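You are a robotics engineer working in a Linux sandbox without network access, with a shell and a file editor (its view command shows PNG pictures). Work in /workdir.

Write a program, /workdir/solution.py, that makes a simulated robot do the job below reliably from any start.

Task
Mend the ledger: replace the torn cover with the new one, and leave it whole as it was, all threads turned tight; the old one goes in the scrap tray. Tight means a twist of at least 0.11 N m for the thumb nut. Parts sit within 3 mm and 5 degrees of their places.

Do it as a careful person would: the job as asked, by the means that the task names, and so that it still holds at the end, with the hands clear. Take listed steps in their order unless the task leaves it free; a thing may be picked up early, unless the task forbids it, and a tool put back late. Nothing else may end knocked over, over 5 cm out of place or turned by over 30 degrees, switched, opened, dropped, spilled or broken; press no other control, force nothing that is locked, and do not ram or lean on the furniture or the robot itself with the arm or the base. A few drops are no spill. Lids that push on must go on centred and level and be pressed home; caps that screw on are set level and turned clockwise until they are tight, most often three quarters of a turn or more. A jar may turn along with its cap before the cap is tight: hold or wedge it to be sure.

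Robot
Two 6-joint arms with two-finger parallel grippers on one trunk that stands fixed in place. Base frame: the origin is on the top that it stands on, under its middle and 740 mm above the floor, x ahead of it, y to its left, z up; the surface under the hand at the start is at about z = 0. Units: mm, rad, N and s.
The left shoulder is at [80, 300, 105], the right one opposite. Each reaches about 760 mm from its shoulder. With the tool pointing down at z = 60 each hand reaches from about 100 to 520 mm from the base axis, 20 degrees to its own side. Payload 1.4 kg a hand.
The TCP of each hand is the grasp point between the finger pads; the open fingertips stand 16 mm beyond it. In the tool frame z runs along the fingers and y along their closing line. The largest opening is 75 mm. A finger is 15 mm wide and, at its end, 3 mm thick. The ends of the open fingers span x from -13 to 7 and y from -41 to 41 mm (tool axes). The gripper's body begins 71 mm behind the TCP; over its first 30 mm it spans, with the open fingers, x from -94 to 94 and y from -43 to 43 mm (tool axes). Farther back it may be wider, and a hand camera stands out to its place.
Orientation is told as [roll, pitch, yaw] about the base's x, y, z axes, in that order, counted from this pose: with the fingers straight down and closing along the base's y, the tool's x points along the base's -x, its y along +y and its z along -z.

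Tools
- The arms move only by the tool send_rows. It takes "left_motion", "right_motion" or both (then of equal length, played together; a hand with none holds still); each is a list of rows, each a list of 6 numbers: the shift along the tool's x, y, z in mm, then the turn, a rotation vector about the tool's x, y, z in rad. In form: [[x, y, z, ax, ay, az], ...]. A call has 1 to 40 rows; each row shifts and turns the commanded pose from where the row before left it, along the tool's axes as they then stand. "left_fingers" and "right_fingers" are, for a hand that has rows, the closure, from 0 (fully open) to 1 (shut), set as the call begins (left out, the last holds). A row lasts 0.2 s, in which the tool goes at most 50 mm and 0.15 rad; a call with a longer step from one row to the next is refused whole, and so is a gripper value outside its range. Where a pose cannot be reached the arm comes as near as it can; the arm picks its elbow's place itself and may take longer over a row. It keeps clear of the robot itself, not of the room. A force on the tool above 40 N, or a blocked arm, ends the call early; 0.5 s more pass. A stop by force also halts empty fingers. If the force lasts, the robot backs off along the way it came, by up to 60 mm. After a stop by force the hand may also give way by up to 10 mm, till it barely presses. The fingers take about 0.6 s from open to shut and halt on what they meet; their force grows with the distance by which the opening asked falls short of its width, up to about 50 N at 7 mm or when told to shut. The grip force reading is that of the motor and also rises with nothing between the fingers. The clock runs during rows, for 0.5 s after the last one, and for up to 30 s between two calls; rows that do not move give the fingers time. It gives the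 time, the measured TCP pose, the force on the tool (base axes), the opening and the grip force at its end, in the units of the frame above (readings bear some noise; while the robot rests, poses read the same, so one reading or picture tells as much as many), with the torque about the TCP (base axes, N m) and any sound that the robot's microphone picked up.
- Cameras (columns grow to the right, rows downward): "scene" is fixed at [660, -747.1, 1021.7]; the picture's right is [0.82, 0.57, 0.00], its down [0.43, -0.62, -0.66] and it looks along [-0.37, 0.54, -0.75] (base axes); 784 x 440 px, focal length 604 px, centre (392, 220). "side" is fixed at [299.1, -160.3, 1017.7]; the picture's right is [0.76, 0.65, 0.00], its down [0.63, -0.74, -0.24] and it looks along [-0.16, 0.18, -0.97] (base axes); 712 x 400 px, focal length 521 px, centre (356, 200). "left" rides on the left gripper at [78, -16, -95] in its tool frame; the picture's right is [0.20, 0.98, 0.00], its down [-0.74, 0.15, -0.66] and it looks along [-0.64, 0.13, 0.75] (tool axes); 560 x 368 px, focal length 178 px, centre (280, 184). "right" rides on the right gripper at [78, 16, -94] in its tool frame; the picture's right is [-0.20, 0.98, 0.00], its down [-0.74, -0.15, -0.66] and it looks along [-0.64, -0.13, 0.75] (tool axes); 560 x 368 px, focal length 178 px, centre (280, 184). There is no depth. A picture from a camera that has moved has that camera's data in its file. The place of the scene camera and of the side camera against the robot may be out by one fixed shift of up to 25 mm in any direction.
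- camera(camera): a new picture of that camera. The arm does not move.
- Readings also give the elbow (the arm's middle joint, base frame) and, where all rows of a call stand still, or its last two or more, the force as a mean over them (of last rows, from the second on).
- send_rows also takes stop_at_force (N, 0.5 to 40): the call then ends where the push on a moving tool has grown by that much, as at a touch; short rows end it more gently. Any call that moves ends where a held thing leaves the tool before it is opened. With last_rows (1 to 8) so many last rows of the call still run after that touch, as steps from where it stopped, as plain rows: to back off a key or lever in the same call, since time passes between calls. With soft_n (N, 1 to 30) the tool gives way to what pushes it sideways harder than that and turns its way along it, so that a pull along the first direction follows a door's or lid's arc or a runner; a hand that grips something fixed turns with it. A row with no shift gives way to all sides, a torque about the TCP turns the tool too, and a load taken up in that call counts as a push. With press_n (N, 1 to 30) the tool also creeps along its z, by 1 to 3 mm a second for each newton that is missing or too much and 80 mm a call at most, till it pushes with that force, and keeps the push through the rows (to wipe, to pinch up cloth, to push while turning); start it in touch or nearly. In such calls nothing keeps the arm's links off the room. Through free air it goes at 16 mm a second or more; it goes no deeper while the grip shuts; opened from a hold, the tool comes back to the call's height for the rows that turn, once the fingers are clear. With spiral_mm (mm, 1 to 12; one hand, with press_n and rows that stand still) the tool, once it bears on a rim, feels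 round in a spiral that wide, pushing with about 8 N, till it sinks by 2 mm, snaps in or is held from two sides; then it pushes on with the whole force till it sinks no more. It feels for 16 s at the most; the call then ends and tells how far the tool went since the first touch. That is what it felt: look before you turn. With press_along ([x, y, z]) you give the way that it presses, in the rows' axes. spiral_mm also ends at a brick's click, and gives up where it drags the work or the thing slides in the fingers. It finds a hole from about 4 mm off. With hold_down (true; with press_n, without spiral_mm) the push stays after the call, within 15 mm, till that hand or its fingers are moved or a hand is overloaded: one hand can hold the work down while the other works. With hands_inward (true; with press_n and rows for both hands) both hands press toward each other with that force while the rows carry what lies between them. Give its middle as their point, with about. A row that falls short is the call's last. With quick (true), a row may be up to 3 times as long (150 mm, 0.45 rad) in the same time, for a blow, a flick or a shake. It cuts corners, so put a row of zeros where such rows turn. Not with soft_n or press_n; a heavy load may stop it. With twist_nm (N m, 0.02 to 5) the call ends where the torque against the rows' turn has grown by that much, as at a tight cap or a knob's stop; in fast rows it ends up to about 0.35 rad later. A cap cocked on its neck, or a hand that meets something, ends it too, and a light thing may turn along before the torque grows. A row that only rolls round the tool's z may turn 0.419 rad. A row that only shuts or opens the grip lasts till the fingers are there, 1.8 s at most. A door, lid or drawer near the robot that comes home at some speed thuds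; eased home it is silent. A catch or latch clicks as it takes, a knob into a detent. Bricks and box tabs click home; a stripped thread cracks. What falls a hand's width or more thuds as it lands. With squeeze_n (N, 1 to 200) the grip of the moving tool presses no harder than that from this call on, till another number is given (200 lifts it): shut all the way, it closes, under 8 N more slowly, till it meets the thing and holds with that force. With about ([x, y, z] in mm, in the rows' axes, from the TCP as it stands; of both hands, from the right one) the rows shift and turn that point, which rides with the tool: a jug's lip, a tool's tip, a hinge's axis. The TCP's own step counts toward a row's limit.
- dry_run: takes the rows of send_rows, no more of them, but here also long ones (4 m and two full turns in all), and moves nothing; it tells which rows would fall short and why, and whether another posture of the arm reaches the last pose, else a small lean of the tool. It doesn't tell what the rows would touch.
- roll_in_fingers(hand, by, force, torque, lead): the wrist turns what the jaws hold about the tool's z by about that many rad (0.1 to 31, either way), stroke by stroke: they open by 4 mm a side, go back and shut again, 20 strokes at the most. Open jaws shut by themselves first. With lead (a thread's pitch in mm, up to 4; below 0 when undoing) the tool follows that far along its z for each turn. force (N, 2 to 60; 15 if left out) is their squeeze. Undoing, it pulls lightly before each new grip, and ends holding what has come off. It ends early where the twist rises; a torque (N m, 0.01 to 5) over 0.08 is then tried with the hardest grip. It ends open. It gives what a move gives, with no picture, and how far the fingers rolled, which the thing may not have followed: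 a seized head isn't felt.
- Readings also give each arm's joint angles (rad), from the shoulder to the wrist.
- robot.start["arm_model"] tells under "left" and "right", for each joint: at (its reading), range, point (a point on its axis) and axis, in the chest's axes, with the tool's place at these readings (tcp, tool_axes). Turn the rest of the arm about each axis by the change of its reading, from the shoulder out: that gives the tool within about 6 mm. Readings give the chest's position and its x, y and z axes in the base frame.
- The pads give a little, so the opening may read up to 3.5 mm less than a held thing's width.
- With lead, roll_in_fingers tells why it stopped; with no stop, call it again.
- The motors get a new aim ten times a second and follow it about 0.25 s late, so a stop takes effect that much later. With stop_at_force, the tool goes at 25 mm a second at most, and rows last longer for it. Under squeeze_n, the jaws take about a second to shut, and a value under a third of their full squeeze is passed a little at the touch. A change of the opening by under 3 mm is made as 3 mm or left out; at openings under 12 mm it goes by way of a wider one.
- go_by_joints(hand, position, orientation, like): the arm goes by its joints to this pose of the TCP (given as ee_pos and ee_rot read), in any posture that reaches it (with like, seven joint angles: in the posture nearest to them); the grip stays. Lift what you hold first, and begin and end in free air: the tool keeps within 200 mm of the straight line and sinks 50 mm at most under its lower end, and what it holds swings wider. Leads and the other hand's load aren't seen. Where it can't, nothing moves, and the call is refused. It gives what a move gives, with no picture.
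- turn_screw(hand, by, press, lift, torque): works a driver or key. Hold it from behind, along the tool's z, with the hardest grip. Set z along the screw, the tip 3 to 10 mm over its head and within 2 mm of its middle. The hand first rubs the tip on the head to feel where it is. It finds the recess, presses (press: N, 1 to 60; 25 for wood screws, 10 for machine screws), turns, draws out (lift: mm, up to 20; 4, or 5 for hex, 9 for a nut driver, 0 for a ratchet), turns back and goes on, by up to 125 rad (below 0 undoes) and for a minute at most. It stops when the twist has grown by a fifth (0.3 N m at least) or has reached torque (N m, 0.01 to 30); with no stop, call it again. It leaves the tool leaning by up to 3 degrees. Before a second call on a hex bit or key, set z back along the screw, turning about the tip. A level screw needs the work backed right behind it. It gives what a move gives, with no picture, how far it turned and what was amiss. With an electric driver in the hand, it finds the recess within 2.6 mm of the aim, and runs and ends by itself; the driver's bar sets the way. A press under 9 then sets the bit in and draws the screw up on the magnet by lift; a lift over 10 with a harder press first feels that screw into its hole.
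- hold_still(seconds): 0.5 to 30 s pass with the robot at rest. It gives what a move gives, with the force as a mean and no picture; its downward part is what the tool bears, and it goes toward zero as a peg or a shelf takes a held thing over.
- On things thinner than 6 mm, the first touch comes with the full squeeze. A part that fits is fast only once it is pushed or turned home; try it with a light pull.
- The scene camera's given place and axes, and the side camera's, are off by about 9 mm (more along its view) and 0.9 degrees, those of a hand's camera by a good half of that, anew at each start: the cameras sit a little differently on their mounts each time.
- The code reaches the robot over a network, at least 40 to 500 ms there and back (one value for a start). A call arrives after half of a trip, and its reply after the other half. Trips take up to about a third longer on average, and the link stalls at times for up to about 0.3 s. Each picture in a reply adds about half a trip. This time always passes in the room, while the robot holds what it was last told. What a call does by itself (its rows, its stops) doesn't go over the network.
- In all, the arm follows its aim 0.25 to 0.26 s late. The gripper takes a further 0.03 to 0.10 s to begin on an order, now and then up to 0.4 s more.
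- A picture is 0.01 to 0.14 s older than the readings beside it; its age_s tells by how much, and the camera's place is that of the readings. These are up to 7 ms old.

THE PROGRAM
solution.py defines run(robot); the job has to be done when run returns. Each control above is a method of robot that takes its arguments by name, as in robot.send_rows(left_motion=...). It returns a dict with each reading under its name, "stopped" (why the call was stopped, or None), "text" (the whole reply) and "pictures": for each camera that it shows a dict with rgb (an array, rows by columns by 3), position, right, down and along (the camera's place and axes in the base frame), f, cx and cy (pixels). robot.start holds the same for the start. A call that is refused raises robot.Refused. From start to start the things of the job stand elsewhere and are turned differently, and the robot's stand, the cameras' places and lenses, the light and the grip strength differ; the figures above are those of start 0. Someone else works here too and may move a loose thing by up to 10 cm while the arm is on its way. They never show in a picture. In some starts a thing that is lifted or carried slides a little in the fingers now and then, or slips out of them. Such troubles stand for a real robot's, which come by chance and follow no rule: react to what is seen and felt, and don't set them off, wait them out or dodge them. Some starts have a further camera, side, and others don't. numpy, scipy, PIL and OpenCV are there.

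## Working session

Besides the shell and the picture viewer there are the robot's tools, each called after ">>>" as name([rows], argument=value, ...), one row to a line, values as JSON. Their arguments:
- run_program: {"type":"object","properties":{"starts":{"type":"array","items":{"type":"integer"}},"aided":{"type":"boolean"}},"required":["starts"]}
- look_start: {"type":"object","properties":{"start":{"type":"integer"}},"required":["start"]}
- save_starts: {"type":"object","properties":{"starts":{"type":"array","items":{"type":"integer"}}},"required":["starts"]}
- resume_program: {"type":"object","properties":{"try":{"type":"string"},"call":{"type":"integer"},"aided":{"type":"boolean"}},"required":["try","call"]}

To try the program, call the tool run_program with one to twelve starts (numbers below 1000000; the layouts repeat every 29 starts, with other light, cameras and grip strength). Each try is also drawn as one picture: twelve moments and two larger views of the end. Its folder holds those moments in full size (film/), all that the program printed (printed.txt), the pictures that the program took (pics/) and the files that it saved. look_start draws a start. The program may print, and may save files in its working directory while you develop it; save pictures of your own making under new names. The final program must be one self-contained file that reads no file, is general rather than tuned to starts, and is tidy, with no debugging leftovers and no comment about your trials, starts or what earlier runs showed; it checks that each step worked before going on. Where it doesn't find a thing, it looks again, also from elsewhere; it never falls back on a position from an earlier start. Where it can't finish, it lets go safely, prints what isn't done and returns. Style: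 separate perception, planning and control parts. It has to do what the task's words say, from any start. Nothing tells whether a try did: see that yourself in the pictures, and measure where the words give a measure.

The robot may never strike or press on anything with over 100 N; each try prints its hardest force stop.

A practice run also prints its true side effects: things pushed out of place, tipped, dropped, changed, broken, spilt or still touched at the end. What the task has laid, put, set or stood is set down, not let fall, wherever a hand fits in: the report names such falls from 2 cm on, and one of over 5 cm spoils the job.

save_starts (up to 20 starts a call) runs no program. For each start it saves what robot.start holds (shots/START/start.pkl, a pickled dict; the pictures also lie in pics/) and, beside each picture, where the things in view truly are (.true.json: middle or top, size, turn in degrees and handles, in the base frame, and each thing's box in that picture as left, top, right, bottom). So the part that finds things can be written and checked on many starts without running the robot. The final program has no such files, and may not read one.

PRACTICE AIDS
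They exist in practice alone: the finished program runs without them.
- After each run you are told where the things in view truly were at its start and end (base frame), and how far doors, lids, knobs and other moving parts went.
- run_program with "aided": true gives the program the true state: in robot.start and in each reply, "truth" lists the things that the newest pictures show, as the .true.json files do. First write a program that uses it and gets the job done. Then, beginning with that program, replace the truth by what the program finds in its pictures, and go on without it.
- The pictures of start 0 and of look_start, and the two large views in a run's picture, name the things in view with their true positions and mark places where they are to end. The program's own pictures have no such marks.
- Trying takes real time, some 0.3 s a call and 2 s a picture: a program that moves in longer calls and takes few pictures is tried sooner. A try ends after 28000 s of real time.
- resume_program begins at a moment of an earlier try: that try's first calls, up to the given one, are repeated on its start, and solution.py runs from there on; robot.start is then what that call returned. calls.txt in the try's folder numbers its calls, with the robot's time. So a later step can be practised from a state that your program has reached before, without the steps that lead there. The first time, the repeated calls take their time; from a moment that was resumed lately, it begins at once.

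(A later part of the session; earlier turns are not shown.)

```bash
cd /workdir; cat src/d_edges.py src/e_search.py src/f_calibration.py
```

```text
# =====================================================================================
# Perception, first part: fitting the outline of a thing to a picture
# =====================================================================================

class Picture:
    """A picture, its lens, its camera's pose and a mask of what is known to be in the way."""

    def __init__(self, data):
        self.rgb = np.asarray(data["rgb"], np.float32)
        self.focal = data["f"]
        self.centre = np.array([data["cx"], data["cy"]]) - 0.5
        axes = np.array([data["right"], data["down"], data["along"]]).T
        self.pose = make_pose(data["position"], Rotation.from_matrix(axes).as_rotvec())
        self.hidden = np.zeros(self.rgb.shape[:2], np.uint8)

    @cached_property
    def chroma(self):
        """The logarithms of red and of blue over green, less the cast that shows on the table."""
        light = np.log(cv2.blur(self.rgb, (2, 2)) + 8)
        chroma = light[..., [0, 2]] - light[..., [1]]
        table = chroma[np.linalg.norm(chroma - TINTS["green"][0], axis=2) < 0.13]
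        if len(table) > 2000:
            chroma -= np.median(table, axis=0) - TINTS["green"][0]
        return chroma

    def project(self, points):
        """Pixels of points that are given in the camera's axes."""
        return self.focal * points[..., :2] / np.maximum(points[..., 2:], 1e-3) + self.centre

    def sample(self, pixels):
        pixels = pixels.astype(np.float32)
        return cv2.remap(self.rgb, pixels[..., 0], pixels[..., 1], cv2.INTER_CUBIC,
                         borderMode=cv2.BORDER_REPLICATE)

    def shows(self, points):
        """Which of these points, in the camera's axes, lie in the open part of the picture."""
        pixels = self.project(points)
        size = np.array(self.hidden.shape[::-1])
        inside = (points[..., 2] > 20) & ((pixels > 3) & (pixels < size - 4)).all(-1)
        cells = np.clip(pixels, 0, size - 1).astype(int)
        return inside & (self.hidden[cells[..., 1], cells[..., 0]] == 0)

    def hide(self, points, grow=2):
        """Masks the convex body round these points, which are given in the camera's axes."""
        points = points[points[:, 2] > 10]
        if len(points) >= 3:
            hull = cv2.convexHull(np.clip(self.project(points), -4000, 4000).astype(np.int32))
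            cv2.fillConvexPoly(self.hidden, hull, 1)
            cv2.polylines(self.hidden, [hull], True, 1, 2 * grow + 1)


@dataclass
class Edges:
    """Short pieces of edge in a thing's own axes."""
    points: np.ndarray
    along: np.ndarray       # each piece from end to end
    inward: np.ndarray      # toward the side that has the stated contrast
    contrast: np.ndarray    # the colour of that side less the other's
    ridge: np.ndarray       # thin lines rather than steps
    facing: np.ndarray      # a piece is seen only from this side
    radius: np.ndarray      # not 0: the flank of an upright cylinder round the point

    def __getitem__(self, which):
        return Edges(*(values[which] for values in vars(self).values()))


class Outline:
    """The edges of a thing, and the solid blocks of it that may hide some of them."""

    def __init__(self):
        self.pieces, self.blocks = [], []

    def add(self, point, along, inward, contrast, ridge=False, facing=(0, 0, 1), radius=0.0):
        contrast = np.asarray(contrast, float)
        self.pieces.append((point, along, inward, contrast / np.linalg.norm(contrast), ridge,
                            facing, radius))

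    def line(self, start, end, inward, contrast, step=7.0, **kind):
        start, end = np.array(start, float), np.array(end, float)
        count = max(1, round(np.linalg.norm(end - start) / step))
        for k in range(count):
            self.add(start + (end - start) * (k + 0.5) / count, (end - start) / count, inward,
                     contrast, **kind)

    def ring(self, centre, radius, contrast, count=16, half=0):
        """A level circle: all of it, or just its half near the eye (1) or far from it (-1)."""
        for angle in np.arange(count) * 2 * np.pi / count:
            self.add(centre + radius * heading(angle), heading(angle + np.pi / 2) * radius * 0.2,
                     -heading(angle), contrast,
                     facing=half * (heading(angle) - (0, 0, 0.15)) if half else (0, 0, 1))

    def flanks(self, foot, height, radius, contrast, count=4):
        for side, k in itertools.product((-1, 1), range(count)):
            self.add(np.add(foot, (0, 0, height * (k + 0.5) / count)), (0, 0, height / count),
                     (0, 0, 0), contrast, radius=side * radius)

    @cached_property
    def edges(self):
        return Edges(*(np.array(values, float) for values in zip(*self.pieces)))

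    def seen_from(self, picture, pose):
        """The edges that show when the thing has this pose in the camera's axes."""
        eye = inverse(pose)[:3, 3]
        edges = self.edges[np.arange(len(self.pieces))]
        across = np.cross((0, 0, 1), eye - edges.points)
        across /= np.linalg.norm(across, axis=1, keepdims=True) + 1e-9
        edges.points += across * edges.radius[:, None]
        edges.inward -= across * np.sign(edges.radius)[:, None]
        sight = eye - edges.points + 1e-9
        keep = (sight * edges.facing).sum(1) > 0.02 * np.linalg.norm(sight, axis=1)
        for low, high in self.blocks:
            first = (np.array(low) + 0.3 - edges.points) / sight
            second = (np.array(high) - 0.3 - edges.points) / sight
            enter, leave = np.minimum(first, second).max(1), np.maximum(first, second).min(1)
            keep &= (leave <= enter) | (enter <= 0)
        return edges[keep & picture.shows(apply(pose, edges.points))]


@dataclass
class Fit:
    pose: np.ndarray        # of the thing in the camera's axes, held toward the guess
    free_pose: np.ndarray   # the same by the picture alone
    weight: np.ndarray      # the picture's information on a twist in the thing's axes
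    matched: int
    share: float            # of the edges in view, those that were found

    @property
    def is_firm(self):
        """Whether edges were found in enough directions to fix the thing's place."""
        firmness = np.linalg.eigvalsh(self.weight[:2, :2])
        return self.matched * firmness[0] > 2 * firmness.sum()

    @property
    def merit(self):
        return self.matched * self.share ** 2


def edge_candidates(picture, edges, pose, reach):
    """Across each edge: its normal in the picture, and the three best places with their strengths."""
    def pixels(points):
        return picture.project(apply(pose, points))

    middle = pixels(edges.points)
    along = pixels(edges.points + edges.along / 2) - pixels(edges.points - edges.along / 2)
    normals = along[:, ::-1] * [1, -1]
    normals /= np.linalg.norm(normals, axis=1, keepdims=True) + 1e-9
    inward = pixels(edges.points + edges.inward * 0.1) - middle
    normals *= np.where((inward * normals).sum(1) < 0, -1, 1)[:, None]

    offsets = np.arange(-reach - 4, reach + 4.01, 0.5)
    grid = (middle[:, None, None] + offsets[None, :, None, None] * normals[:, None, None]
            + np.linspace(-0.4, 0.4, 5)[None, None, :, None] * along[:, None, None])
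    colours = picture.sample(grid.reshape(len(middle), -1, 2)).reshape(*grid.shape[:3], 3).mean(2)
    signal = np.einsum("nlc,nc->nl", colours, edges.contrast)
    response = np.where(edges.ridge[:, None] > 0,
                        -8 * ndimage.gaussian_filter1d(signal, 2.0, axis=1, order=2),
                        4 * ndimage.gaussian_filter1d(signal, 1.5, axis=1, order=1))
    response /= ndimage.uniform_filter1d(colours.mean(2), 13, axis=1) + 25

    inner = response[:, 8:-8]
    peaks = np.where((inner > response[:, 7:-9]) & (inner >= response[:, 9:-7]) & (inner > 0.04),
                     inner, 0)
    best = np.argsort(-peaks, axis=1)[:, :3]
    strength = np.take_along_axis(peaks, best, 1)
    before, at, after = (np.take_along_axis(response, best + 8 + k, 1) for k in (-1, 0, 1))
    fine = 0.25 * (before - after) / np.minimum(before - 2 * at + after, -1e-9) * (strength > 0)
    return normals, (middle * normals).sum(1)[:, None] + offsets[best + 8] + fine, strength


def edge_slopes(picture, points, normals, pose):
    """How each edge moves across itself with a twist in the thing's axes."""
    seen = apply(pose, points)
    depth = np.maximum(seen[:, 2:], 1.0)
    slope = np.c_[normals / depth, -(normals * seen[:, :2]).sum(1, keepdims=True) / depth ** 2]
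    slope = picture.focal * slope @ pose[:3, :3]
    return np.c_[slope, np.cross(points, slope)]


FIT_STAGES = ((30, (14, 9, 6, 4, 3)), (10, (4, 3, 2)), (4, (1.5, 1.0, 0.7)), (3, (0.7, 0.6, 0.6)))


def fit_outline(outline, picture, guess, spread, first_stage=0):
    """Draws the outline onto the picture's edges, with ever less tolerance for a miss.

    The guess is in the camera's axes; spread tells how far it may be off, as a twist.
    """
    pose, prior = guess.copy(), np.diag(np.asarray(spread, float) ** -2)
    for reach, tolerances in FIT_STAGES[first_stage:]:
        edges = outline.seen_from(picture, pose)
        if len(edges.points) < 4:
            return Fit(guess, guess, np.zeros((6, 6)), 0, 0.0)
        normals, places, strength = edge_candidates(picture, edges, pose, reach)
        for tolerance in np.repeat(tolerances, 3):
            now = (picture.project(apply(pose, edges.points)) * normals).sum(1)
            misses = places - now[:, None]
            belief = np.minimum(strength, 0.3) * np.exp(-0.5 * (misses / tolerance) ** 2)
            belief /= belief.sum(1, keepdims=True) + 0.03
            slopes = edge_slopes(picture, edges.points, normals, pose)
            weight = (slopes.T * belief.sum(1)) @ slopes / tolerance ** 2
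            pull = slopes.T @ (belief * misses).sum(1) / tolerance ** 2
            step = np.linalg.solve(weight + prior, pull - prior @ twist_of(inverse(guess) @ pose))
            last, pose = pose, pose @ make_pose(step[:3], step[3:])
    free = np.linalg.solve(weight + np.diag([1e-3] * 3 + [50.0] * 3), pull)
    found = belief.sum(1) > 0.4
    return Fit(pose, last @ make_pose(free[:3], free[3:]), weight, int(found.sum()), found.mean())


# =====================================================================================
# Perception, second part: colours on a plan of the table
# =====================================================================================

class Plan:
    """A grid over all of the table that the arms can work on; rows go with x, columns with y."""

    LOW, HIGH = np.array([-40.0, -660.0]), np.array([640.0, 660.0])

    def __init__(self, cell):
        self.cell = cell
        axes = [np.arange(low, high, cell) for low, high in zip(self.LOW, self.HIGH)]
        self.places = np.stack(np.meshgrid(*axes, indexing="ij"), -1)
        self.shape = self.places.shape[:2]

    def cells(self, points):
        cells = np.round((np.asarray(points)[..., :2] - self.LOW) / self.cell).astype(int)
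        return tuple(np.moveaxis(np.clip(cells, 0, np.array(self.shape) - 1), -1, 0))

    def footprint(self, corners):
        mask = np.zeros(self.shape, np.uint8)
        cells = ((corners[:, :2] - self.LOW) / self.cell)[:, ::-1]
        cv2.fillConvexPoly(mask, cv2.convexHull(np.round(cells * 16).astype(np.int32)), 1, shift=4)
        return mask > 0

    def tinted(self, picture, z, tints):
        """For each tint, the cells that show it if what the picture shows lies at height z."""
        points = np.concatenate([self.places, np.full((*self.shape, 1), z)], -1)
        seen = apply(inverse(picture.pose), points)
        steep = np.linalg.norm(seen, axis=-1) < 3.2 * (picture.pose[2, 3] - z)
        pixels = picture.project(seen).astype(np.float32)
        chroma = cv2.remap(picture.chroma, pixels[..., 0], pixels[..., 1], cv2.INTER_LINEAR)
        shown = picture.shows(seen) & steep
        return [(shown & has_tint(chroma, tint)).astype(np.float32) for tint in tints]


def has_tint(chroma, tint):
    wanted, leeway = TINTS[tint]
    if tint in ("grey", "white"):
        return np.linalg.norm(chroma - wanted, axis=-1) < leeway
    ratio = (chroma[..., 0] + 1j * chroma[..., 1]) / complex(*wanted)
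    return (np.abs(np.angle(ratio)) < leeway) & (np.abs(ratio) > 0.6)


def rough_places(picture, thing, level, count=2):
    """Poses at which a patch of the thing's colour and size stands out from the table."""
    is_round = thing.half[0] == thing.half[1]
    plan = Plan(2.5 if is_round else 6.0)
    own, table = plan.tinted(picture, level + thing.face, (thing.tint, "green"))
    reach = int(np.linalg.norm(thing.half) / plan.cell) + 6
    offsets = np.moveaxis(np.mgrid[-reach:reach + 1, -reach:reach + 1], 0, -1) * plan.cell
    yaws = np.radians([0] if is_round else range(0, 180, 9))
    scores = []
    for yaw in yaws:
        beyond = (np.abs(offsets @ rotation((0, 0, yaw))[:2, :2]) - thing.half).max(-1) / plan.cell
        inside, around = beyond <= 0, (beyond > 1) & (beyond <= 4)
        inside, around = (inside / inside.sum(), around / around.sum())
        scores.append(cv2.filter2D(own, -1, inside - around, borderType=cv2.BORDER_CONSTANT)
                      + cv2.filter2D(table, -1, around / 3 - inside, borderType=cv2.BORDER_CONSTANT))
    best, best_yaw = np.max(scores, axis=0), yaws[np.argmax(scores, axis=0)]
    poses = []
    for _ in range(count):
        cell = np.unravel_index(best.argmax(), best.shape)
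        if best[cell] < (0.55 if is_round else 0.25):
            break
        poses.append(flat_pose(*plan.places[cell], level, best_yaw[cell]))
        best[np.linalg.norm(plan.places - plan.places[cell], axis=-1) < 1.2 * thing.half[0] + 8] = 0
    return poses


class Terrain:
    """Heights on the table. What is neither bare table nor a known thing counts as tall."""

    TALL = 118.0

    def __init__(self, plan, table, things):
        self.plan = plan
        patches, _ = ndimage.label(table)
        hull = plan.footprint(plan.places[patches == np.bincount(patches[table]).argmax()])
        tall = ndimage.binary_opening(hull & ~table, iterations=3)
        self.heights = np.where(ndimage.binary_dilation(tall, iterations=2), self.TALL, 0.0)
        for thing in things:
            for solid in thing.solids:
                corners = apply(thing.pose, box_corners(*solid))
                cells = plan.footprint(corners)
                self.heights[cells] = np.maximum(self.heights[cells], corners[:, 2].max())
        self.room = ndimage.distance_transform_edt(hull & (self.heights == 0)) * plan.cell
        self.padded = ndimage.grey_dilation(self.heights, size=(5, 5))

    def headroom(self, points):
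        """How far the lowest of these points is over what stands under or close beside it."""
        return float((points[..., 2] - self.padded[self.plan.cells(points)]).min())

    def elbow_room(self, points):
        """How far these points are from anything that is not bare table."""
        return float(self.room[self.plan.cells(points)].min())


# =====================================================================================
# Perception, third part: learning from the pictures where the hands truly are
# =====================================================================================

class Calibration:
    """Fits each arm's joint offsets, sag, camera mount and footing to all sightings so far.

    A sighting is of the hand's own fingers or of a landmark: a thing that lies flat at a known
    height and has not moved since it was first seen.
    """

    SAG = np.radians([0.0, 0.1, 0.25, 0.85, 0.85, 0.0])     # a joint's usual give per N m
    SPREAD = np.r_[[0.035] * 6, np.radians([1e-3, 0.15, 0.15, 0.3, 0.3, 1e-3]),
                   (2.8, 2.8, 6.0), [0.005] * 3, (14.0, 4.0, 2.0), (0.005, 0.012, 1e-4)]
    COUNT = len(SPREAD)
    PLAY = 0.0012                                           # what no fit explains, a joint

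    def __init__(self, start, chains):
        self.chains = chains
        self.values = {side: np.zeros(self.COUNT) for side in chains}
        self.mounts = {}
        for side in chains:
            mount = inverse(read_pose(start, side)) @ Picture(start["pictures"][side]).pose
            mount[:3, 3] = (77.8, -16.15 if side == "left" else 16.15, -94.9)
            self.mounts[side] = mount
        self.landmarks, self.sightings = [], []
        self.covariance = {side: np.diag(self.SPREAD ** 2) for side in chains}

    def bend(self, side, angles):
        """True less read joint angles."""
        values = self.values[side]
        return values[:6] + (self.SAG + values[6:12]) * self.chains[side].weight_torques(angles)

    def footing(self, side):
        """From the arm's own frame to the true one."""
        foot, values = self.chains[side].foot, self.values[side]
        return make_pose(foot + values[18:21], values[21:24]) @ make_pose(-foot)

    def tool(self, side, angles):
        return self.footing(side) @ self.chains[side].forward(angles + self.bend(side, angles))

    def angles(self, side, tool, guess=None):
        """The joint angles that are read when the tool truly has this pose, or None."""
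        angles = self.chains[side].solve(inverse(self.footing(side)) @ tool, guess)
        return None if angles is None else angles - self.bend(side, angles)

    def mount(self, side):
        values = self.values[side]
        return self.mounts[side] @ make_pose(values[12:15], values[15:18])

    def slopes(self, side, angles, pose):
        """How a thing seen at this pose shifts, in its own axes, with each of an arm's values."""
        chain = self.chains[side]
        tool, axes, points = chain.links(angles + self.bend(side, angles))
        to_thing = inverse(pose) @ self.footing(side)
        joints = adjoint(to_thing) @ np.r_[np.cross(points, axes).T, axes.T]
        return np.c_[joints, joints * chain.weight_torques(angles),
                     adjoint(to_thing @ tool @ self.mount(side)),
                     adjoint(to_thing @ make_pose(chain.foot))]

    def doubt(self, side, angles, pose):
        """How far a thing seen at this pose may truly be off, as a twist in its axes."""
        slopes = self.slopes(side, angles, pose)
        variance = np.diag(slopes @ self.covariance[side] @ slopes.T)
        return np.sqrt(variance + (slopes[:, :6] ** 2).sum(1) * self.PLAY ** 2)

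    def new_landmark(self, pose):
        self.landmarks.append(pose.copy())
        return len(self.landmarks) - 1

    def add(self, side, angles, fit, landmark=None):
        noise = 0.3 * np.linalg.inv(fit.weight + np.diag([1e-3] * 3 + [50.0] * 3))
        noise += np.diag([0.15 ** 2] * 3 + [0.001 ** 2] * 3)
        if landmark is not None:
            joints = self.slopes(side, angles, self.landmarks[landmark])[:, :6]
            noise += joints @ joints.T * self.PLAY ** 2
        whiten = np.linalg.inv(np.linalg.cholesky(noise))
        self.sightings.append((side, angles, fit.free_pose, whiten, landmark))
        for _ in range(4 if len(self.sightings) < 16 else 2):
            self.improve()

    def improve(self):
        """One Gauss-Newton step, in which sightings that disagree with the rest count less."""
        columns = {side: slice(self.COUNT * k, self.COUNT * (k + 1))
                   for k, side in enumerate(self.chains)}
        size = 2 * self.COUNT + 3 * len(self.landmarks)
        weight, pull = np.eye(size) * 1e-6, np.zeros(size)
        for side, own in columns.items():
            weight[own, own] = np.diag(self.SPREAD ** -2)
            pull[own] = -self.values[side] / self.SPREAD ** 2
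        misses, slopes = zip(*(self.linearise(sighting, columns, size) for sighting in self.sightings))
        misses, slopes = np.array(misses), np.array(slopes)
        trust = np.ones(len(misses))
        for _ in range(4):
            total = weight + np.einsum("k,kij,kil->jl", trust, slopes, slopes, optimize=True)
            step = np.linalg.solve(total, pull - np.einsum("k,kij,ki->j", trust, slopes, misses))
            trust = 1 / (1 + ((misses + slopes @ step) ** 2).sum(1) / 25)
        covariance = np.linalg.inv(total)
        for side, own in columns.items():
            self.values[side] += step[own]
            self.covariance[side] = covariance[own, own]
        for k, (x, y, yaw) in enumerate(step[2 * self.COUNT:].reshape(-1, 3)):
            self.landmarks[k] = self.landmarks[k] @ flat_pose(x, y, 0, yaw)

    def linearise(self, sighting, columns, size):
        side, angles, seen, whiten, landmark = sighting
        slopes = np.zeros((6, size))
        if landmark is None:
            miss = twist_of(self.mount(side) @ seen)
            slopes[:, columns[side]][:, 12:18] = adjoint(self.mount(side))
        else:
            pose = self.landmarks[landmark]
            miss = twist_of(inverse(pose) @ self.tool(side, angles) @ self.mount(side) @ seen)
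            slopes[:, columns[side]] = self.slopes(side, angles, pose)
            slopes[[0, 1, 5], 2 * self.COUNT + 3 * landmark + np.arange(3)] = -1
        return whiten @ miss, whiten @ slopes
```

```bash
cd /workdir; cat src/g_world.py src/h_planning.py
```

```text
# =====================================================================================
# Perception, fourth part: keeping track of the things
# =====================================================================================

class View(Picture):
    """A hand camera's picture, placed by the joint angles at which it was taken."""

    def __init__(self, data, side, angles, opening, calibration):
        super().__init__(data)
        self.side, self.angles, self.calibration = side, angles, calibration
        self.place()
        for body in hand_bodies(opening):
            self.hide(apply(inverse(calibration.mount(side)), body))

    def place(self):
        self.pose = self.calibration.tool(self.side, self.angles) @ self.calibration.mount(self.side)

    def masked(self, bodies):
        """A copy of the view, placed anew, with these bodies masked as well."""
        self.place()
        view = copy.copy(self)
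        view.hidden = self.hidden.copy()
        for body in bodies:
            view.hide(apply(inverse(view.pose), body), grow=1)
        return view


class World:
    """What is known of the table and of the things on it."""

    def __init__(self, calibration):
        self.calibration = calibration
        self.torn, self.new = make_cover(torn=True), make_cover(torn=False)
        self.ledger, self.tray = make_ledger(), make_tray()
        self.nuts = [make_nut() for _ in POSTS]
        self.plan = Plan(5.0)
        self.table = np.zeros(self.plan.shape, bool)
        self.nut_heights = [NUT_SEAT, NUT_SEAT]     # at each post; None while it has no nut
        self.note_on_ledger(self.torn)

    @property
    def cover(self):
        """The cover that sits on the posts."""
        return self.new if self.new.on_ledger else self.torn

    def post_place(self, post):
        return apply(self.ledger.pose, POSTS[post])

    def is_scrapped(self):
        """Whether the torn cover lies flat within the tray's walls."""
        if self.torn.pose is None or self.torn.astray or abs(self.torn.level - TRAY_FLOOR) > 1:
            return False
        corners = apply(inverse(self.tray.pose) @ self.torn.pose, self.torn.corners())
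        return bool((np.abs(corners[:, :2]) < TRAY_HALF + 3).all())

    def note_on_ledger(self, cover):
        dress_cover(cover, self.nut_heights)
        cover.level, cover.astray = PAGES_HEIGHT, False

    def note_nut(self, post, height):
        self.nut_heights[post] = height
        self.note_on_ledger(self.cover)

    def note_fall(self, thing):
        """Books a thing that left the hand as lying on whatever is under it."""
        heights = self.terrain(thing).heights[self.plan.cells(apply(thing.pose, thing.underside()))]
        thing.level = min(float(np.median(heights)), NUT_SEAT)
        thing.pose = flattened(thing.pose, thing.level)

    def placed(self):
        things = [self.torn, self.new, self.ledger, self.tray] + self.nuts
        return [thing for thing in things if thing.pose is not None]

    def note_table(self, view):
        view.place()
        self.table |= self.plan.tinted(view, 0.0, ["green"])[0] > 0

    def terrain(self, *without):
        for thing in self.placed():
            under = self.plan.footprint(apply(thing.pose, thing.corners()))
            self.table |= ndimage.binary_dilation(under, iterations=2)
        return Terrain(self.plan, self.table, [t for t in self.placed() if t not in without])

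    def sight(self, view, thing, loaded=False):
        """Finds the thing in the view, where it was or wherever its colour shows, and notes its pose.

        A loaded arm sags more than the calibration knows, so nothing is learnt from its views.
        """
        view = view.masked(self.in_the_way(thing))
        fits = [] if thing.pose is None else [self.fit(view, thing, thing.pose, 3, loaded)]
        if not (fits and self.bears_out(fits[0], view, thing)):
            turns = [0] if thing in self.nuts else [0, np.pi]
            changes = [flat_pose(0, 0, 0, turn) for turn in turns]
            if thing is self.tray:
                changes = [shift(x, y) for x in (-14, 0, 14) for y in (-14, 0, 14)]
            fits += [self.fit(view, thing, place @ change, 15, loaded)
                     for place in rough_places(view, thing, thing.level) for change in changes]
            fits = [fit for fit in fits if self.is_credible(fit, view, thing)]
        if not fits:
            return False

        def merit(fit):
            is_turned = thing.pose is not None and (view.pose @ fit.pose)[:3, 0] @ thing.pose[:3, 0] < 0
            return fit.merit * (0.85 if is_turned else 1.0)

        best = max(fits, key=merit)
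        is_clear = best.matched > 60 and best.is_firm and not (loaded or thing.astray)
        if is_clear and thing in (self.torn, self.new):
            self.learn(view, thing, best)
        pose = view.pose @ best.pose
        thing.pose = pose if thing.astray else flattened(pose, thing.level)
        if thing.on_ledger:
            self.ledger.pose = flattened(pose, 0)
        return True

    def fit(self, view, thing, guess, leeway, loaded):
        doubt = self.calibration.doubt(view.side, view.angles, guess)
        spread = 1.5 * doubt + (leeway, leeway, 0, 0, 0, leeway / 100)
        if loaded:
            spread += (0, 0, 1.0, 0.003, 0.003, 0)
        if thing.astray:
            slant = 0 if thing in self.nuts else 0.15
            spread += (leeway, leeway, 20, slant, slant, 0)
        stage = 0 if spread[:3].max() > 7 else 1
        return fit_outline(thing.outline, view, inverse(view.pose) @ guess, spread, stage)

    def in_the_way(self, thing):
        """The corners of those solids of other things that stand higher than this one lies."""
        solids = [apply(other.pose, box_corners(*solid))
                  for other in self.placed() if other is not thing for solid in other.solids]
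        return [corners for corners in solids if corners[:, 2].max() > thing.level + thing.face + 1]

    def bears_out(self, fit, view, thing):
        """Whether a fit leaves no doubt that the thing is where it was."""
        if fit.share > 0.9 and self.is_credible(fit, view, thing):
            return True
        return (fit.share > 0.86 and fit.matched > 0.7 * thing.least_edges and not thing.astray
                and distance(view.pose @ fit.pose, thing.pose) < 5)

    def is_credible(self, fit, view, thing):
        """It takes most of the edges; no nut is where the other one is, and nothing is in the air."""
        pose = view.pose @ fit.pose
        least_share = 0.65 if thing.astray and fit.matched > 80 else 0.8
        if fit.matched < thing.least_edges or fit.share < least_share or not fit.is_firm:
            return False
        taken = [nut.pose for nut in self.nuts if nut is not thing and nut.pose is not None]
        if thing in self.nuts and any(distance(pose, other) < 18 for other in taken):
            return False
        return not thing.astray or -8 < pose[2, 3] < POST_HEIGHT + 8

    def learn(self, view, cover, fit):
        """Hands a sighting to the calibration; a cover that has moved becomes a new landmark."""
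        seen = view.pose @ fit.pose
        if cover.landmark is not None:
            miss = twist_of(inverse(self.calibration.landmarks[cover.landmark]) @ seen)
            limit = 4 * self.calibration.doubt(view.side, view.angles, seen) + 2
            if (np.abs(miss[:2]) > limit[:2]).any() or abs(miss[5]) > 0.15:
                cover.landmark = None
        if cover.landmark is None:
            cover.landmark = self.calibration.new_landmark(flattened(seen, cover.level))
        self.calibration.add(view.side, view.angles, fit, cover.landmark)
        view.place()

    def sight_held(self, view, thing, hold):
        """The pose in the tool's axes of a thing that is in the hand, or None; it is then masked."""
        mount = self.calibration.mount(view.side)
        if thing in self.nuts:
            spreads = [(0.5, 0.3, 1.5, 1e-3, 1e-3, 1e-3), (3, 1, 5, 1e-3, 1e-3, 1e-3)]
        else:
            spreads = [(2, 4, 3, 0.04, 0.04, 0.01), (6, 12, 20, 0.15, 0.25, 0.02)]
        seen = None
        for stage, spread in zip((1, 0), spreads):
            fit = fit_outline(thing.outline, view, inverse(mount) @ hold, spread, stage)
            if fit.share > 0.62 and fit.matched > 0.7 * thing.least_edges:
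                seen = hold = mount @ fit.pose
                break
        for solid in thing.solids:
            view.hide(apply(inverse(mount) @ hold, box_corners(*solid)), grow=3)
        return seen

    def sight_nut_on_post(self, view, post):
        """The height of the underside of the nut on this post, or None if none is seen there."""
        view.place()
        fits = [fit_outline(nut_outline(), view,
                            inverse(view.pose) @ shift(*self.post_place(post)[:2], height),
                            (0.5, 0.5, 4, 0.004, 0.004, 1e-3), 1) for height in (NUT_SEAT, NUT_FREE)]
        fit = max(fits, key=lambda fit: fit.merit)
        return (view.pose @ fit.pose)[2, 3] if fit.share > 0.7 and fit.matched > 7 else None


# =====================================================================================
# Planning
# =====================================================================================

HOVER = 82.0                # a TCP height at which the fingers pass over all things of the job
CLEARANCE = 11.0            # between a carried thing and what is under it
NUT_GRIP = FINGER_REACH + 1.5   # the TCP over a gripped nut's underside
BAR_GRIPS = [down_pose((BAR_MIDDLE, 0, BOARD_HEIGHT + FINGER_REACH + 0.5), yaw)
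             for yaw in (-np.pi / 2, np.pi / 2)]


class Reach:
    """What one arm can do, by its joints' limits and by what stands behind it."""

    POLE_RADIUS = 22.0
    ELBOW_LIMIT = -20.0

    def __init__(self, side, calibration):
        self.side, self.calibration, self.chain = side, calibration, calibration.chains[side]
        self.outward = 1 if side == "left" else -1

    def angles(self, pose, margin=0.015):
        angles = self.calibration.angles(self.side, pose)
        if angles is None or self.chain.margin(angles) < margin:
            return None
        tool, _, points = self.chain.links(angles)
        pole = inverse(tool)[:2, :2] @ -tool[:2, 3]
        beside = np.linalg.norm(np.maximum(np.abs(pole) - (94, 35), 0))
        return angles if beside > self.POLE_RADIUS and points[2, 0] > self.ELBOW_LIMIT else None

    def ease(self, *poses):
        """The least margin to a joint's limit at these poses; 0 if one is out of reach."""
        margins = []
        for pose in poses:
            angles = self.angles(pose)
            if angles is None:
                return 0.0
            margins.append(self.chain.margin(angles))
        return min(margins)

    def bearing(self, point):
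        return float(np.arctan2(point[1] - self.chain.foot[1], point[0] - self.chain.foot[0]))

    def around(self, swing, radius, z, roll=0.0):
        """A tool pose by the arm's own frame, whatever the calibration: swing counts outward."""
        swing *= self.outward
        pose = down_pose(self.chain.foot + radius * heading(swing) + (0, 0, z), swing + roll)
        return self.calibration.tool(self.side, self.chain.solve(pose))


def survey_poses(reach):
    """High poses from which the hand's camera sees all of this arm's side of the table."""
    stops = ((0.0, 300, 0.0), (-0.6, 300, 0.0), (-1.0, 290, 0.0), (-1.05, 270, 1.3), (-0.3, 190, 0.0))
    for swing, radius, roll in stops:
        yield reach.around(swing, radius, 158, roll * reach.outward)


def viewing_poses(reach, point, heights=(135, 105, 150, 95, 125)):
    """Varied poses from which the hand's camera looks down on a point, as near to it as can be."""
    for roll, z in zip((0.0, 1.4, 0.6, -1.4, -0.6), heights):
        for short in (0, 30, 60, 90, 120, 160):
            bearing = reach.bearing(point)
            place = point * (1, 1, 0) + 30 * heading(bearing + roll) - short * heading(bearing)
            pose = down_pose(place + (0, 0, z), bearing + roll)
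            if reach.angles(pose, 0.03) is not None:
                yield pose
                break


def joint_path(reach, first, last):
    """Tool poses along the straight way of the joints, none lower than its lower end."""
    count = int(np.ceil(max(np.abs(last - first).max() / 0.07, 1)))
    poses = [reach.calibration.tool(reach.side, first + (last - first) * k / count)
             for k in range(count + 1)]
    floor = min(poses[0][2, 3], poses[-1][2, 3])
    return [shift(z=max(0, floor - pose[2, 3])) @ pose for pose in poses[1:]]


def route(reach, start_angles, goal, terrain, opening):
    """A way for the empty hand to the goal: straight if that is clear, else over the top; or None."""
    goal_angles = reach.angles(goal)
    if goal_angles is None:
        return None
    ends = [reach.calibration.tool(reach.side, start_angles), goal]
    points = hand_points(opening)
    for z in (None, HOVER + 15, 125, 150):
        stops = [] if z is None else [highest_over(reach, end, z) for end in ends]
        stops = [start_angles] + [stop for stop in stops if stop is not None] + [goal_angles]
        poses = [pose for pair in zip(stops, stops[1:]) for pose in joint_path(reach, *pair)]
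        between = [pose for pose in poses if all(np.hypot(*(pose - end)[:2, 3]) > 12 for end in ends)]
        if terrain is None or all(terrain.headroom(apply(pose, points)) > 4 for pose in between):
            return poses
    return None


def highest_over(reach, pose, z):
    """Joint angles with the tool raised toward this height as far as it goes, or None."""
    for height in np.arange(z, pose[2, 3], -8):
        angles = reach.angles(shift(z=height - pose[2, 3]) @ pose)
        if angles is not None:
            return angles
    return None


def carry_path(reach, thing, hold, start, goal, terrain):
    """Tool poses that take a held thing low over the table from above start to above goal, or None."""
    under, hand, grip = thing.underside(), hand_points(30), inverse(hold)
    shortest = wrap(yaw_of(goal) - yaw_of(start))
    timings = ((0, 1, 0, 1), (0.4, 1, 0, 0.5), (0, 0.6, 0.5, 1))
    for turn, timing in itertools.product((shortest, shortest - np.copysign(2 * np.pi, shortest)), timings):
        swing = abs(turn) * max(np.linalg.norm(thing.half), 150)
        shares = np.linspace(0, 1, int((distance(start, goal) + swing) / 15) + 3)
        places = start[:3, 3] + np.outer(np.interp(shares, timing[:2], (0, 1)), (goal - start)[:3, 3])
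        yaws = yaw_of(start) + turn * np.interp(shares, timing[2:], (0, 1))
        flats = [flat_pose(x, y, 0, yaw) for (x, y, _), yaw in zip(places, yaws)]
        heights = np.array([CLEARANCE - terrain.headroom(apply(flat, under)) for flat in flats])
        if heights.max() > Terrain.TALL:
            continue
        heights[[0, -1]] = np.maximum(heights[[0, -1]], (start[2, 3], goal[2, 3]))
        heights = ndimage.maximum_filter1d(heights, 3)
        poses = [shift(z=z) @ flat @ grip for z, flat in zip(heights, flats)]
        if all(terrain.headroom(apply(pose, hand)) > 0 for pose in poses) and is_smooth(reach, poses):
            return poses
    return None


def is_smooth(reach, poses):
    """Whether the arm can pass through these poses without a joint meeting its limit."""
    last = None
    for pose in poses:
        angles = reach.angles(pose)
        if angles is None or (last is not None and np.abs(angles - last).max() > 1):
            return False
        last = angles
    return True


def peek_pose(goal, grip):
    """Where a held cover leaves the camera a view of the spine's side of its goal."""
    toward_camera = np.sign(grip[1, 0])
    return goal @ shift(-40, 20 * toward_camera)


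@dataclass
class Move:
    side: str
    grip: np.ndarray        # the tool in the cover's axes
    goal: np.ndarray
    is_last: bool


def plan_cover_move(reaches, cover, goals, terrain):
    """A move of the cover to one of the goals, or to a place from which a second move gets it there."""
    def ease_at(reach, grip, pose):
        return min(0.2, reach.ease(pose @ grip, shift(z=30) @ pose @ grip))

    def ease_at_goal(reach, grip, goal):
        lifted = flattened(goal, POST_HEIGHT + CLEARANCE + 3)
        return min(0.2, reach.ease(goal @ grip, lifted @ grip, peek_pose(lifted, grip) @ grip))

    def has_path(reach, grip, start, goal):
        return carry_path(reach, cover, inverse(grip), start, goal, terrain) is not None

    def has_room(grip, pose):
        return terrain.headroom(apply(pose @ grip, hand_points(45))) > -2

    ways = list(itertools.product(reaches, BAR_GRIPS))
    is_low = cover.level < 1 and not cover.astray
    firsts = [(ease_at(*way, cover.pose), way) for way in ways if not is_low or has_room(way[1], cover.pose)]
    firsts = [(ease, way) for ease, way in firsts if ease > 0]
    lasts = [(ease_at_goal(*way, goal), way, goal) for way in ways for goal in goals]
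    lasts = [last for last in lasts if last[0] > 0.035]

    direct = [(min(first, last) - 0.02 * abs(wrap(yaw_of(goal) - yaw_of(cover.pose))), way, goal)
              for first, way in firsts for last, other, goal in lasts if other is way]
    for _, (reach, grip), goal in sorted(direct, key=lambda option: -option[0]):
        if has_path(reach, grip, cover.pose, peek_pose(goal, grip)):
            return Move(reach.side, grip, goal, True)

    options = []
    for room, spot in free_spots(cover, terrain):
        eases = {id(way): ease_at(*way, spot) if has_room(way[1], spot) else 0
                 for way in {id(option[1]): option[1] for option in firsts + lasts}.values()}
        for (first, way), (last, other, goal) in itertools.product(firsts, lasts):
            ease = min(eases[id(way)], eases[id(other)])
            if ease > 0.05:
                merit = ease + (first + last) / 2 + min(room, 45) / 300 - distance(spot, cover.pose) / 5000
                options.append((merit, way, spot, other, goal))
    for _, way, spot, other, goal in sorted(options, key=lambda option: -option[0])[:150]:
        if has_path(*way, cover.pose, spot) and has_path(*other, spot, peek_pose(goal, other[1])):
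            return Move(way[0].side, way[1], spot, False)
    return None


def free_spots(cover, terrain, least_room=14, count=500):
    """Poses at which the cover lies on bare table, spread evenly, each with the room round it."""
    under, spots = cover.underside(), []
    for x, y in terrain.plan.places[::3, ::3][terrain.room[::3, ::3] > BOOK_HALF[0] + least_room - 4]:
        for yaw in np.radians(range(0, 360, 12)):
            spot = flat_pose(x, y, 0, yaw)
            room = terrain.elbow_room(apply(spot, under))
            if room >= least_room:
                spots.append((room, spot))
    return [spots[k] for k in np.random.default_rng(0).permutation(len(spots))[:count]]


def cover_rest(reach, cover, hold, start, terrain):
    """A place on bare table for a held cover, near and roomy; or None."""
    spots = free_spots(cover, terrain, least_room=7, count=4000)
    for _, spot in sorted(spots, key=lambda spot: distance(spot[1], start) - 8 * min(spot[0], 30)):
        tool = spot @ inverse(hold)
        if (reach.ease(tool) > 0.03 and terrain.headroom(apply(tool, hand_points(45))) > -2
                and carry_path(reach, cover, hold, start, spot, terrain) is not None):
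            return spot
    return None


@dataclass
class Sweep:
    """The yaws between which a hand can turn a nut, and the yaw with the best view of the cover."""
    side: str
    low: float
    high: float
    view: float


def plan_sweep(reaches, cover, post, terrain):
    """The sweep of the hand that has the most room at this post, or None."""
    centre, points = apply(cover.pose, POSTS[post]), hand_points(40)
    body = points[points[:, 2] < -50]

    def free_yaws(reach):
        def is_free(yaw):
            low, high = (down_pose((*centre[:2], z), yaw) for z in (55, HOVER))
            return reach.ease(low, high) > 0.04 and terrain.headroom(apply(low, body)) > 0

        yaws = reach.bearing(centre) + np.linspace(-2.0, 2.0, 41)
        runs = [list(run) for free, run in itertools.groupby(yaws, is_free) if free]
        return max(runs, key=len, default=[])

    choices = {reach.side: free_yaws(reach) for reach in reaches}
    side = max(choices, key=lambda side: min(30, len(choices[side])) * (1.35 if side == "left" else 1))
    yaws = choices[side]
    if len(yaws) < 5:
        return None
    view = max(yaws, key=lambda yaw: heading(yaw) @ (centre - cover.pose[:3, 3]))
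    return Sweep(side, yaws[0], yaws[-1], view)


def nut_rest(reach, taker, nut, hold, start, terrain, keep_from):
    """A place on bare table for a held nut: near, roomy, in the taker's reach and away from a point."""
    places = terrain.plan.places[::2, ::2].reshape(-1, 2)
    room = terrain.room[::2, ::2].ravel()
    away = np.linalg.norm(places - start[:2, 3], axis=1)
    merit = 4 * np.minimum(room, 60) - away + np.minimum(np.linalg.norm(places - keep_from, axis=1), 380)
    for index in np.argsort(-merit):
        foot = np.r_[places[index], 0]
        if room[index] >= 28 and nut_grips(taker, foot, terrain, 0.1):
            for tool in nut_grips(reach, foot, terrain, 0.1)[:1]:
                goal = flattened(tool @ hold, 0)
                if carry_path(reach, nut, hold, start, goal, terrain) is not None:
                    return goal
    return None


def nut_grips(reach, foot, terrain, margin=0.03):
    """Tool poses at which the hand can take a nut that stands here, the best first."""
    grips = []
    for roll in (0, 0.5, -0.5, 1.0, -1.0, 1.5, -1.5, 1.85, -1.85):
        grip = down_pose(foot + (0, 0, NUT_GRIP), reach.bearing(foot) + roll)
        if (reach.ease(grip, shift(z=HOVER - NUT_GRIP - foot[2]) @ grip) > margin
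                and terrain.headroom(apply(grip, hand_points(42))) > -1):
            grips.append(grip)
    return grips
```

```bash
cd /workdir; cat src/i_control.py
```

```text
# =====================================================================================
# Control
# =====================================================================================

class Trouble(Exception):
    """A step did not work; whoever catches this may look again and try anew."""


class Arm:
    """Moves one arm by true poses, and keeps what its readings tell."""

    BACKLASH = np.radians([0.12, 0.03, 0.0, 0.0, 0.045, 0.05])

    def __init__(self, robot, side, world):
        self.robot, self.side, self.world, self.calibration = robot, side, world, world.calibration
        self.chain, self.reach = self.calibration.chains[side], Reach(side, self.calibration)
        self.command = read_pose(robot.start, side)
        self.stated_mount = inverse(self.command) @ Picture(robot.start["pictures"][side]).pose
        self.motors = self.chain.solve(self.command, self.chain.zero)
        self.slack, self.trim = np.zeros(6), np.zeros(6)
        self.held = None
        self.hold = self.first_hold = None      # the held thing in the tool's axes: now, and as taken
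        self.is_parked, self.was_stopped = False, False
        self.note(robot.start)

    def note_pose(self, read, guess):
        motors = self.chain.solve(read, guess)
        if motors is not None:
            self.slack = np.clip(self.slack + motors - self.motors, -self.BACKLASH, self.BACKLASH)
            self.motors = motors
        self.read, self.angles = read, self.motors - self.slack

    def note(self, reply):
        self.joints = list(reply[self.side + "_joint angles"])
        self.note_pose(read_pose(reply, self.side), np.array(self.joints)[Chain.JOINTS])
        self.opening = reply[self.side + "_gripper_width"]
        self.force = np.array(reply.get(self.side + "_mean force", reply[self.side + "_contact_force"]))
        self.moment = np.array(reply[self.side + "_moment"])

    @property
    def pose(self):
        return self.calibration.tool(self.side, self.angles)

    def view(self):
        data = self.robot.camera(camera=self.side)["pictures"][self.side]
        self.note_pose(Picture(data).pose @ inverse(self.stated_mount), self.motors)
        return View(data, self.side, self.angles, self.opening, self.calibration)

    def command_for(self, pose):
        angles = self.calibration.angles(self.side, pose)
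        if angles is None:
            raise Trouble(f"the {self.side} arm does not reach {pose[:3, 3].round()}")
        return self.chain.forward(np.clip(angles + self.trim, *(self.chain.limits + (0.004, -0.004)).T))

    def send(self, commands, stride=25.0, wait=0, rest=0, opening=None, **options):
        """Plays rows through these commanded poses; tells whether something stopped them."""
        poses, pace = [self.command] * (wait + 1), 0.36 if options.get("quick") else 0.145
        for command in commands:
            first, step = poses[-1], twist_of(inverse(poses[-1]) @ command)
            count = int(max(np.linalg.norm(step[:3]) / stride, np.linalg.norm(step[3:]) / pace)) + 1
            poses += [blend(first, command, (k + 1) / count) for k in range(count)]
        poses += [poses[-1]] * rest
        if opening is not None:
            options[self.side + "_fingers"] = float(1 - opening / FULL_OPENING)
        self.is_parked = False
        for first in range(0, len(poses) - 1, 40):
            part = poses[first:first + 41]
            rows = [twist_of(inverse(a) @ b).tolist() for a, b in zip(part, part[1:])]
            try:
                reply = self.robot.send_rows(**{self.side + "_motion": rows}, **options)
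            except self.robot.Refused as refusal:
                raise Trouble(f"a move of the {self.side} arm was refused: {refusal}") from None
            self.note(reply)
            self.command = self.where_stopped(part, reply["stopped"]) if reply["stopped"] else part[-1]
            self.was_stopped |= bool(reply["stopped"])
            if self.held is not None and self.opening < 12:
                raise Trouble(f"the {self.let_go(astray=True).name} slipped from the {self.side} hand")
            if reply["stopped"]:
                return True
        return False

    def where_stopped(self, poses, reason):
        """A stop leaves the command at the tool, or on the rows' line as far as the tool got."""
        def miss(pose):
            return np.linalg.norm(twist_of(inverse(pose) @ self.read) * (1, 1, 1, 100, 100, 100))

        if "line" not in reason:
            return self.read.copy()
        return min((blend(a, b, share) for a, b in zip(poses, poses[1:])
                    for share in np.linspace(0, 1, 6)), key=miss)

    def follow(self, poses, **options):
        return self.send([self.command_for(pose) for pose in poses], **options)

    def glide(self, poses, **options):
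        """Follows poses through free air and comes to rest."""
        was_stopped = self.follow(poses, rest=2, **options)
        lag = twist_of(inverse(self.command) @ self.read)
        if was_stopped or np.linalg.norm(lag[:3]) > 25 or np.linalg.norm(lag[3:]) > 0.12:
            self.command, self.trim = self.read.copy(), np.zeros(6)
            raise Trouble(f"the {self.side} arm did not get where it was sent")

    def reset_command(self):
        """In free air: makes the read pose the commanded one, whatever stops have made of that."""
        turn = Rotation.from_matrix((self.read @ POINT_DOWN)[:3, :3]).as_euler("xyz")
        try:
            reply = self.robot.go_by_joints(hand=self.side, position=self.read[:3, 3].tolist(),
                                            orientation=turn.tolist(), like=self.joints)
        except self.robot.Refused:
            return
        self.command, self.trim, self.was_stopped = self.read.copy(), np.zeros(6), False
        self.note(reply)

    def miss(self, pose):
        return twist_of(inverse(pose) @ self.pose)

    def settle(self, pose, tolerance=0.7, tries=5):
        """Trims the command till the tool rests at the pose, for the joints lag behind it."""
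        for _ in range(tries):
            miss = self.miss(pose)
            if np.linalg.norm(miss[:3]) < tolerance and np.linalg.norm(miss[3:]) < tolerance / 90:
                break
            commanded = self.chain.solve(self.command, self.motors)
            self.trim = np.clip(commanded - self.angles, -0.06, 0.06)
            self.follow([pose], stride=3, rest=1)

    def shut(self, squeeze):
        """Shuts the fingers; tells whether they met something as wide as a nut or a cover's bar."""
        self.send([], rest=6, opening=0, squeeze_n=squeeze)
        return 19 < self.opening < 30

    def open(self, opening):
        self.send([], rest=4, opening=opening)

    def take(self, thing, hold):
        self.held, self.hold, self.first_hold = thing, hold, hold
        thing.pose, thing.landmark, thing.astray = None, None, False

    def check_hold(self):
        """Looks how the held thing sits in the hand; gives the view with the thing masked."""
        view = self.view()
        guess = self.first_hold if self.held in self.world.nuts else self.hold
        seen = self.world.sight_held(view, self.held, guess)
        if seen is not None:
            self.hold = seen
        return view

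    def let_go(self, astray=False):
        """Books the held thing as lying where it is now."""
        thing, self.held = self.held, None
        thing.pose, thing.astray = self.pose @ self.hold, astray
        return thing

    def feel(self, pose, force, stride=2.0):
        """Goes slowly toward a pose; tells whether it met something on the way."""
        return self.follow([pose], stride=stride, stop_at_force=force)


class NutTurner:
    """One hand that turns the nut on one post, stroke by stroke, and keeps count of its height."""

    OPENING, SQUEEZE, HARDEST = 40, 40, 200
    GUARD = 0.11                # a stroke ends where the twist grows by so many N m
    AIM, PROOF = 0.20, 0.15     # N m beyond the friction: what is tried for, and what counts as tight

    def __init__(self, arm, post, sweep):
        self.arm, self.world, self.post, self.sweep = arm, arm.world, post, sweep
        self.most_strokes = int(2 * (NUT_FREE - NUT_SEAT) / THREAD_LEAD / (sweep.high - sweep.low))
        self.frictions = []     # the twists read at the ends of free clockwise strokes

    @property
    def height(self):
        height = self.world.nut_heights[self.post]
        return NUT_FREE if height is None else height

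    @property
    def yaw(self):
        middle = (self.sweep.low + self.sweep.high) / 2
        return middle + wrap(tool_yaw(self.arm.pose) - middle)

    def grip(self, yaw, lift=0.0):
        """The tool's pose with the nut between the fingers."""
        offset = self.arm.hold[:3, 3] if self.arm.held else (0, 0, NUT_GRIP + 0.5)
        underside = (*self.world.post_place(self.post)[:2], self.height + lift)
        return down_pose(underside, yaw) @ make_pose(np.negative(offset))

    def yaws_to(self, yaw, pace):
        return np.linspace(self.yaw, yaw, int(abs(yaw - self.yaw) / pace) + 2)[1:]

    def check_centred(self):
        if np.linalg.norm(self.arm.miss(self.grip(self.yaw))[:2]) > 7:
            raise Trouble("the hand was pushed off the nut's middle")

    def swing(self, yaw):
        """Opens the fingers and takes them round the nut to this yaw."""
        self.arm.glide([self.grip(step) for step in self.yaws_to(yaw, 0.34)], quick=True,
                       wait=3 if self.arm.opening < 35 else 0, opening=self.OPENING)
        self.check_centred()

    def look(self):
        """Finds the ledger anew, for it creeps; gives the nut's height as seen, which corrects the count."""
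        if abs(self.yaw - self.sweep.view) > 0.3 or self.arm.opening < 35:
            self.swing(self.sweep.view)
        view = self.arm.view()
        if not self.world.sight(view, self.world.cover):
            raise Trouble("the ledger is not where it was")
        seen = self.world.sight_nut_on_post(view, self.post)
        if seen is not None and abs(seen - self.height) > 2:
            self.world.note_nut(self.post, float(np.clip(seen, NUT_SEAT, NUT_FREE)))
        return seen

    def turn(self, yaw, press=0.0, is_guarded=True):
        """Grips the nut and turns it toward this yaw; tells whether a rising twist ended that."""
        first = self.yaw
        poses = [self.grip(step, (step - first) * THREAD_LEAD - press) for step in self.yaws_to(yaw, 0.14)]
        force = dict(squeeze_n=self.SQUEEZE, twist_nm=self.GUARD) if is_guarded else dict(squeeze_n=self.HARDEST)
        was_stopped = self.arm.follow(poses, wait=5 if self.arm.opening > 30 else 0, rest=1, opening=0, **force)
        self.world.cover.landmark = None
        if not 19 < self.arm.opening < 28:
            raise Trouble("the fingers lost the nut")
        self.check_centred()
        height = self.height + (self.yaw - first) * THREAD_LEAD
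        self.world.note_nut(self.post, float(np.clip(height, NUT_SEAT, NUT_FREE)))
        return was_stopped

    def comes_up(self):
        """Pulls lightly at the gripped nut; tells whether it came off its post."""
        arm, base, start = self.arm, self.arm.command, self.arm.pose[2, 3]
        for lift in range(5, 24, 3):
            arm.send([shift(z=lift) @ base], stride=2.5, rest=3)
            rise = arm.pose[2, 3] - start
            if arm.force[2] < (-3.5 if rise < 2.5 else -6):
                break
            if rise > 5:
                return True
        arm.send([base], stride=3)
        return False

    def undo(self):
        """Turns the nut off its thread, and ends with it lifted in the fingers."""
        for count in range(self.most_strokes):
            if count % 3 == 2:
                self.look()
            self.swing(self.sweep.low)
            is_stuck = self.turn(self.sweep.high, is_guarded=self.height > NUT_SEAT + 0.3)
            underside = np.clip(self.arm.pose[2, 3] - self.height, NUT_GRIP - 3, NUT_GRIP + 3)
            if (is_stuck or self.height > NUT_FREE - 1) and self.comes_up():
                self.world.note_nut(self.post, None)
                self.arm.take(self.world.nuts[self.post], shift(z=underside) @ POINT_DOWN)
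                return
        raise Trouble("the nut does not come off")

    def start_thread(self):
        """Sets the held nut on the post and gives it its first stroke; tells whether it took."""
        arm, high = self.arm, self.sweep.high
        arm.glide([self.grip(step, 15) for step in self.yaws_to(high, 0.14)] + [self.grip(high, 7)], stride=4)
        arm.check_hold()
        arm.settle(self.grip(high, 3), 0.4, 8)
        arm.follow([self.grip(high, -3)], stride=1, rest=1)
        arm.trim = np.zeros(6)
        self.turn(self.sweep.low, press=3)
        arm.follow([self.grip(self.yaw)], stride=2)
        if self.comes_up():
            self.world.note_nut(self.post, None)
            return False
        arm.held = None
        return True

    def tighten(self):
        """Turns the nut down till it bears the twist; tells whether that is on its seat."""
        for count in range(self.most_strokes):
            if count % 3 == 2:
                self.look()
            self.swing(self.sweep.high)
            if not self.turn(self.sweep.low + 0.3):
                self.frictions.append(self.arm.moment[2])
            elif self.wind_up() > self.PROOF:
                seen = self.look()
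                return (self.height if seen is None else seen) < NUT_SEAT + 2
        raise Trouble("the nut does not get tight")

    def wind_up(self):
        """Turns on in small steps with the hardest grip; gives the twist that the nut has borne."""
        friction = max(0.02, np.median(self.frictions or [0.04]))
        self.arm.shut(self.HARDEST)
        twists, borne = [], 0.0
        while borne < self.AIM and len(twists) < 14 and self.yaw > self.sweep.low:
            self.arm.send([self.arm.command @ flat_pose(0, 0, 0, 0.025)], rest=2)
            twists.append(self.arm.moment[2] - friction)
            if len(twists) >= 3:
                borne = max(borne, np.median(twists[-3:]))
        return float(borne)
```

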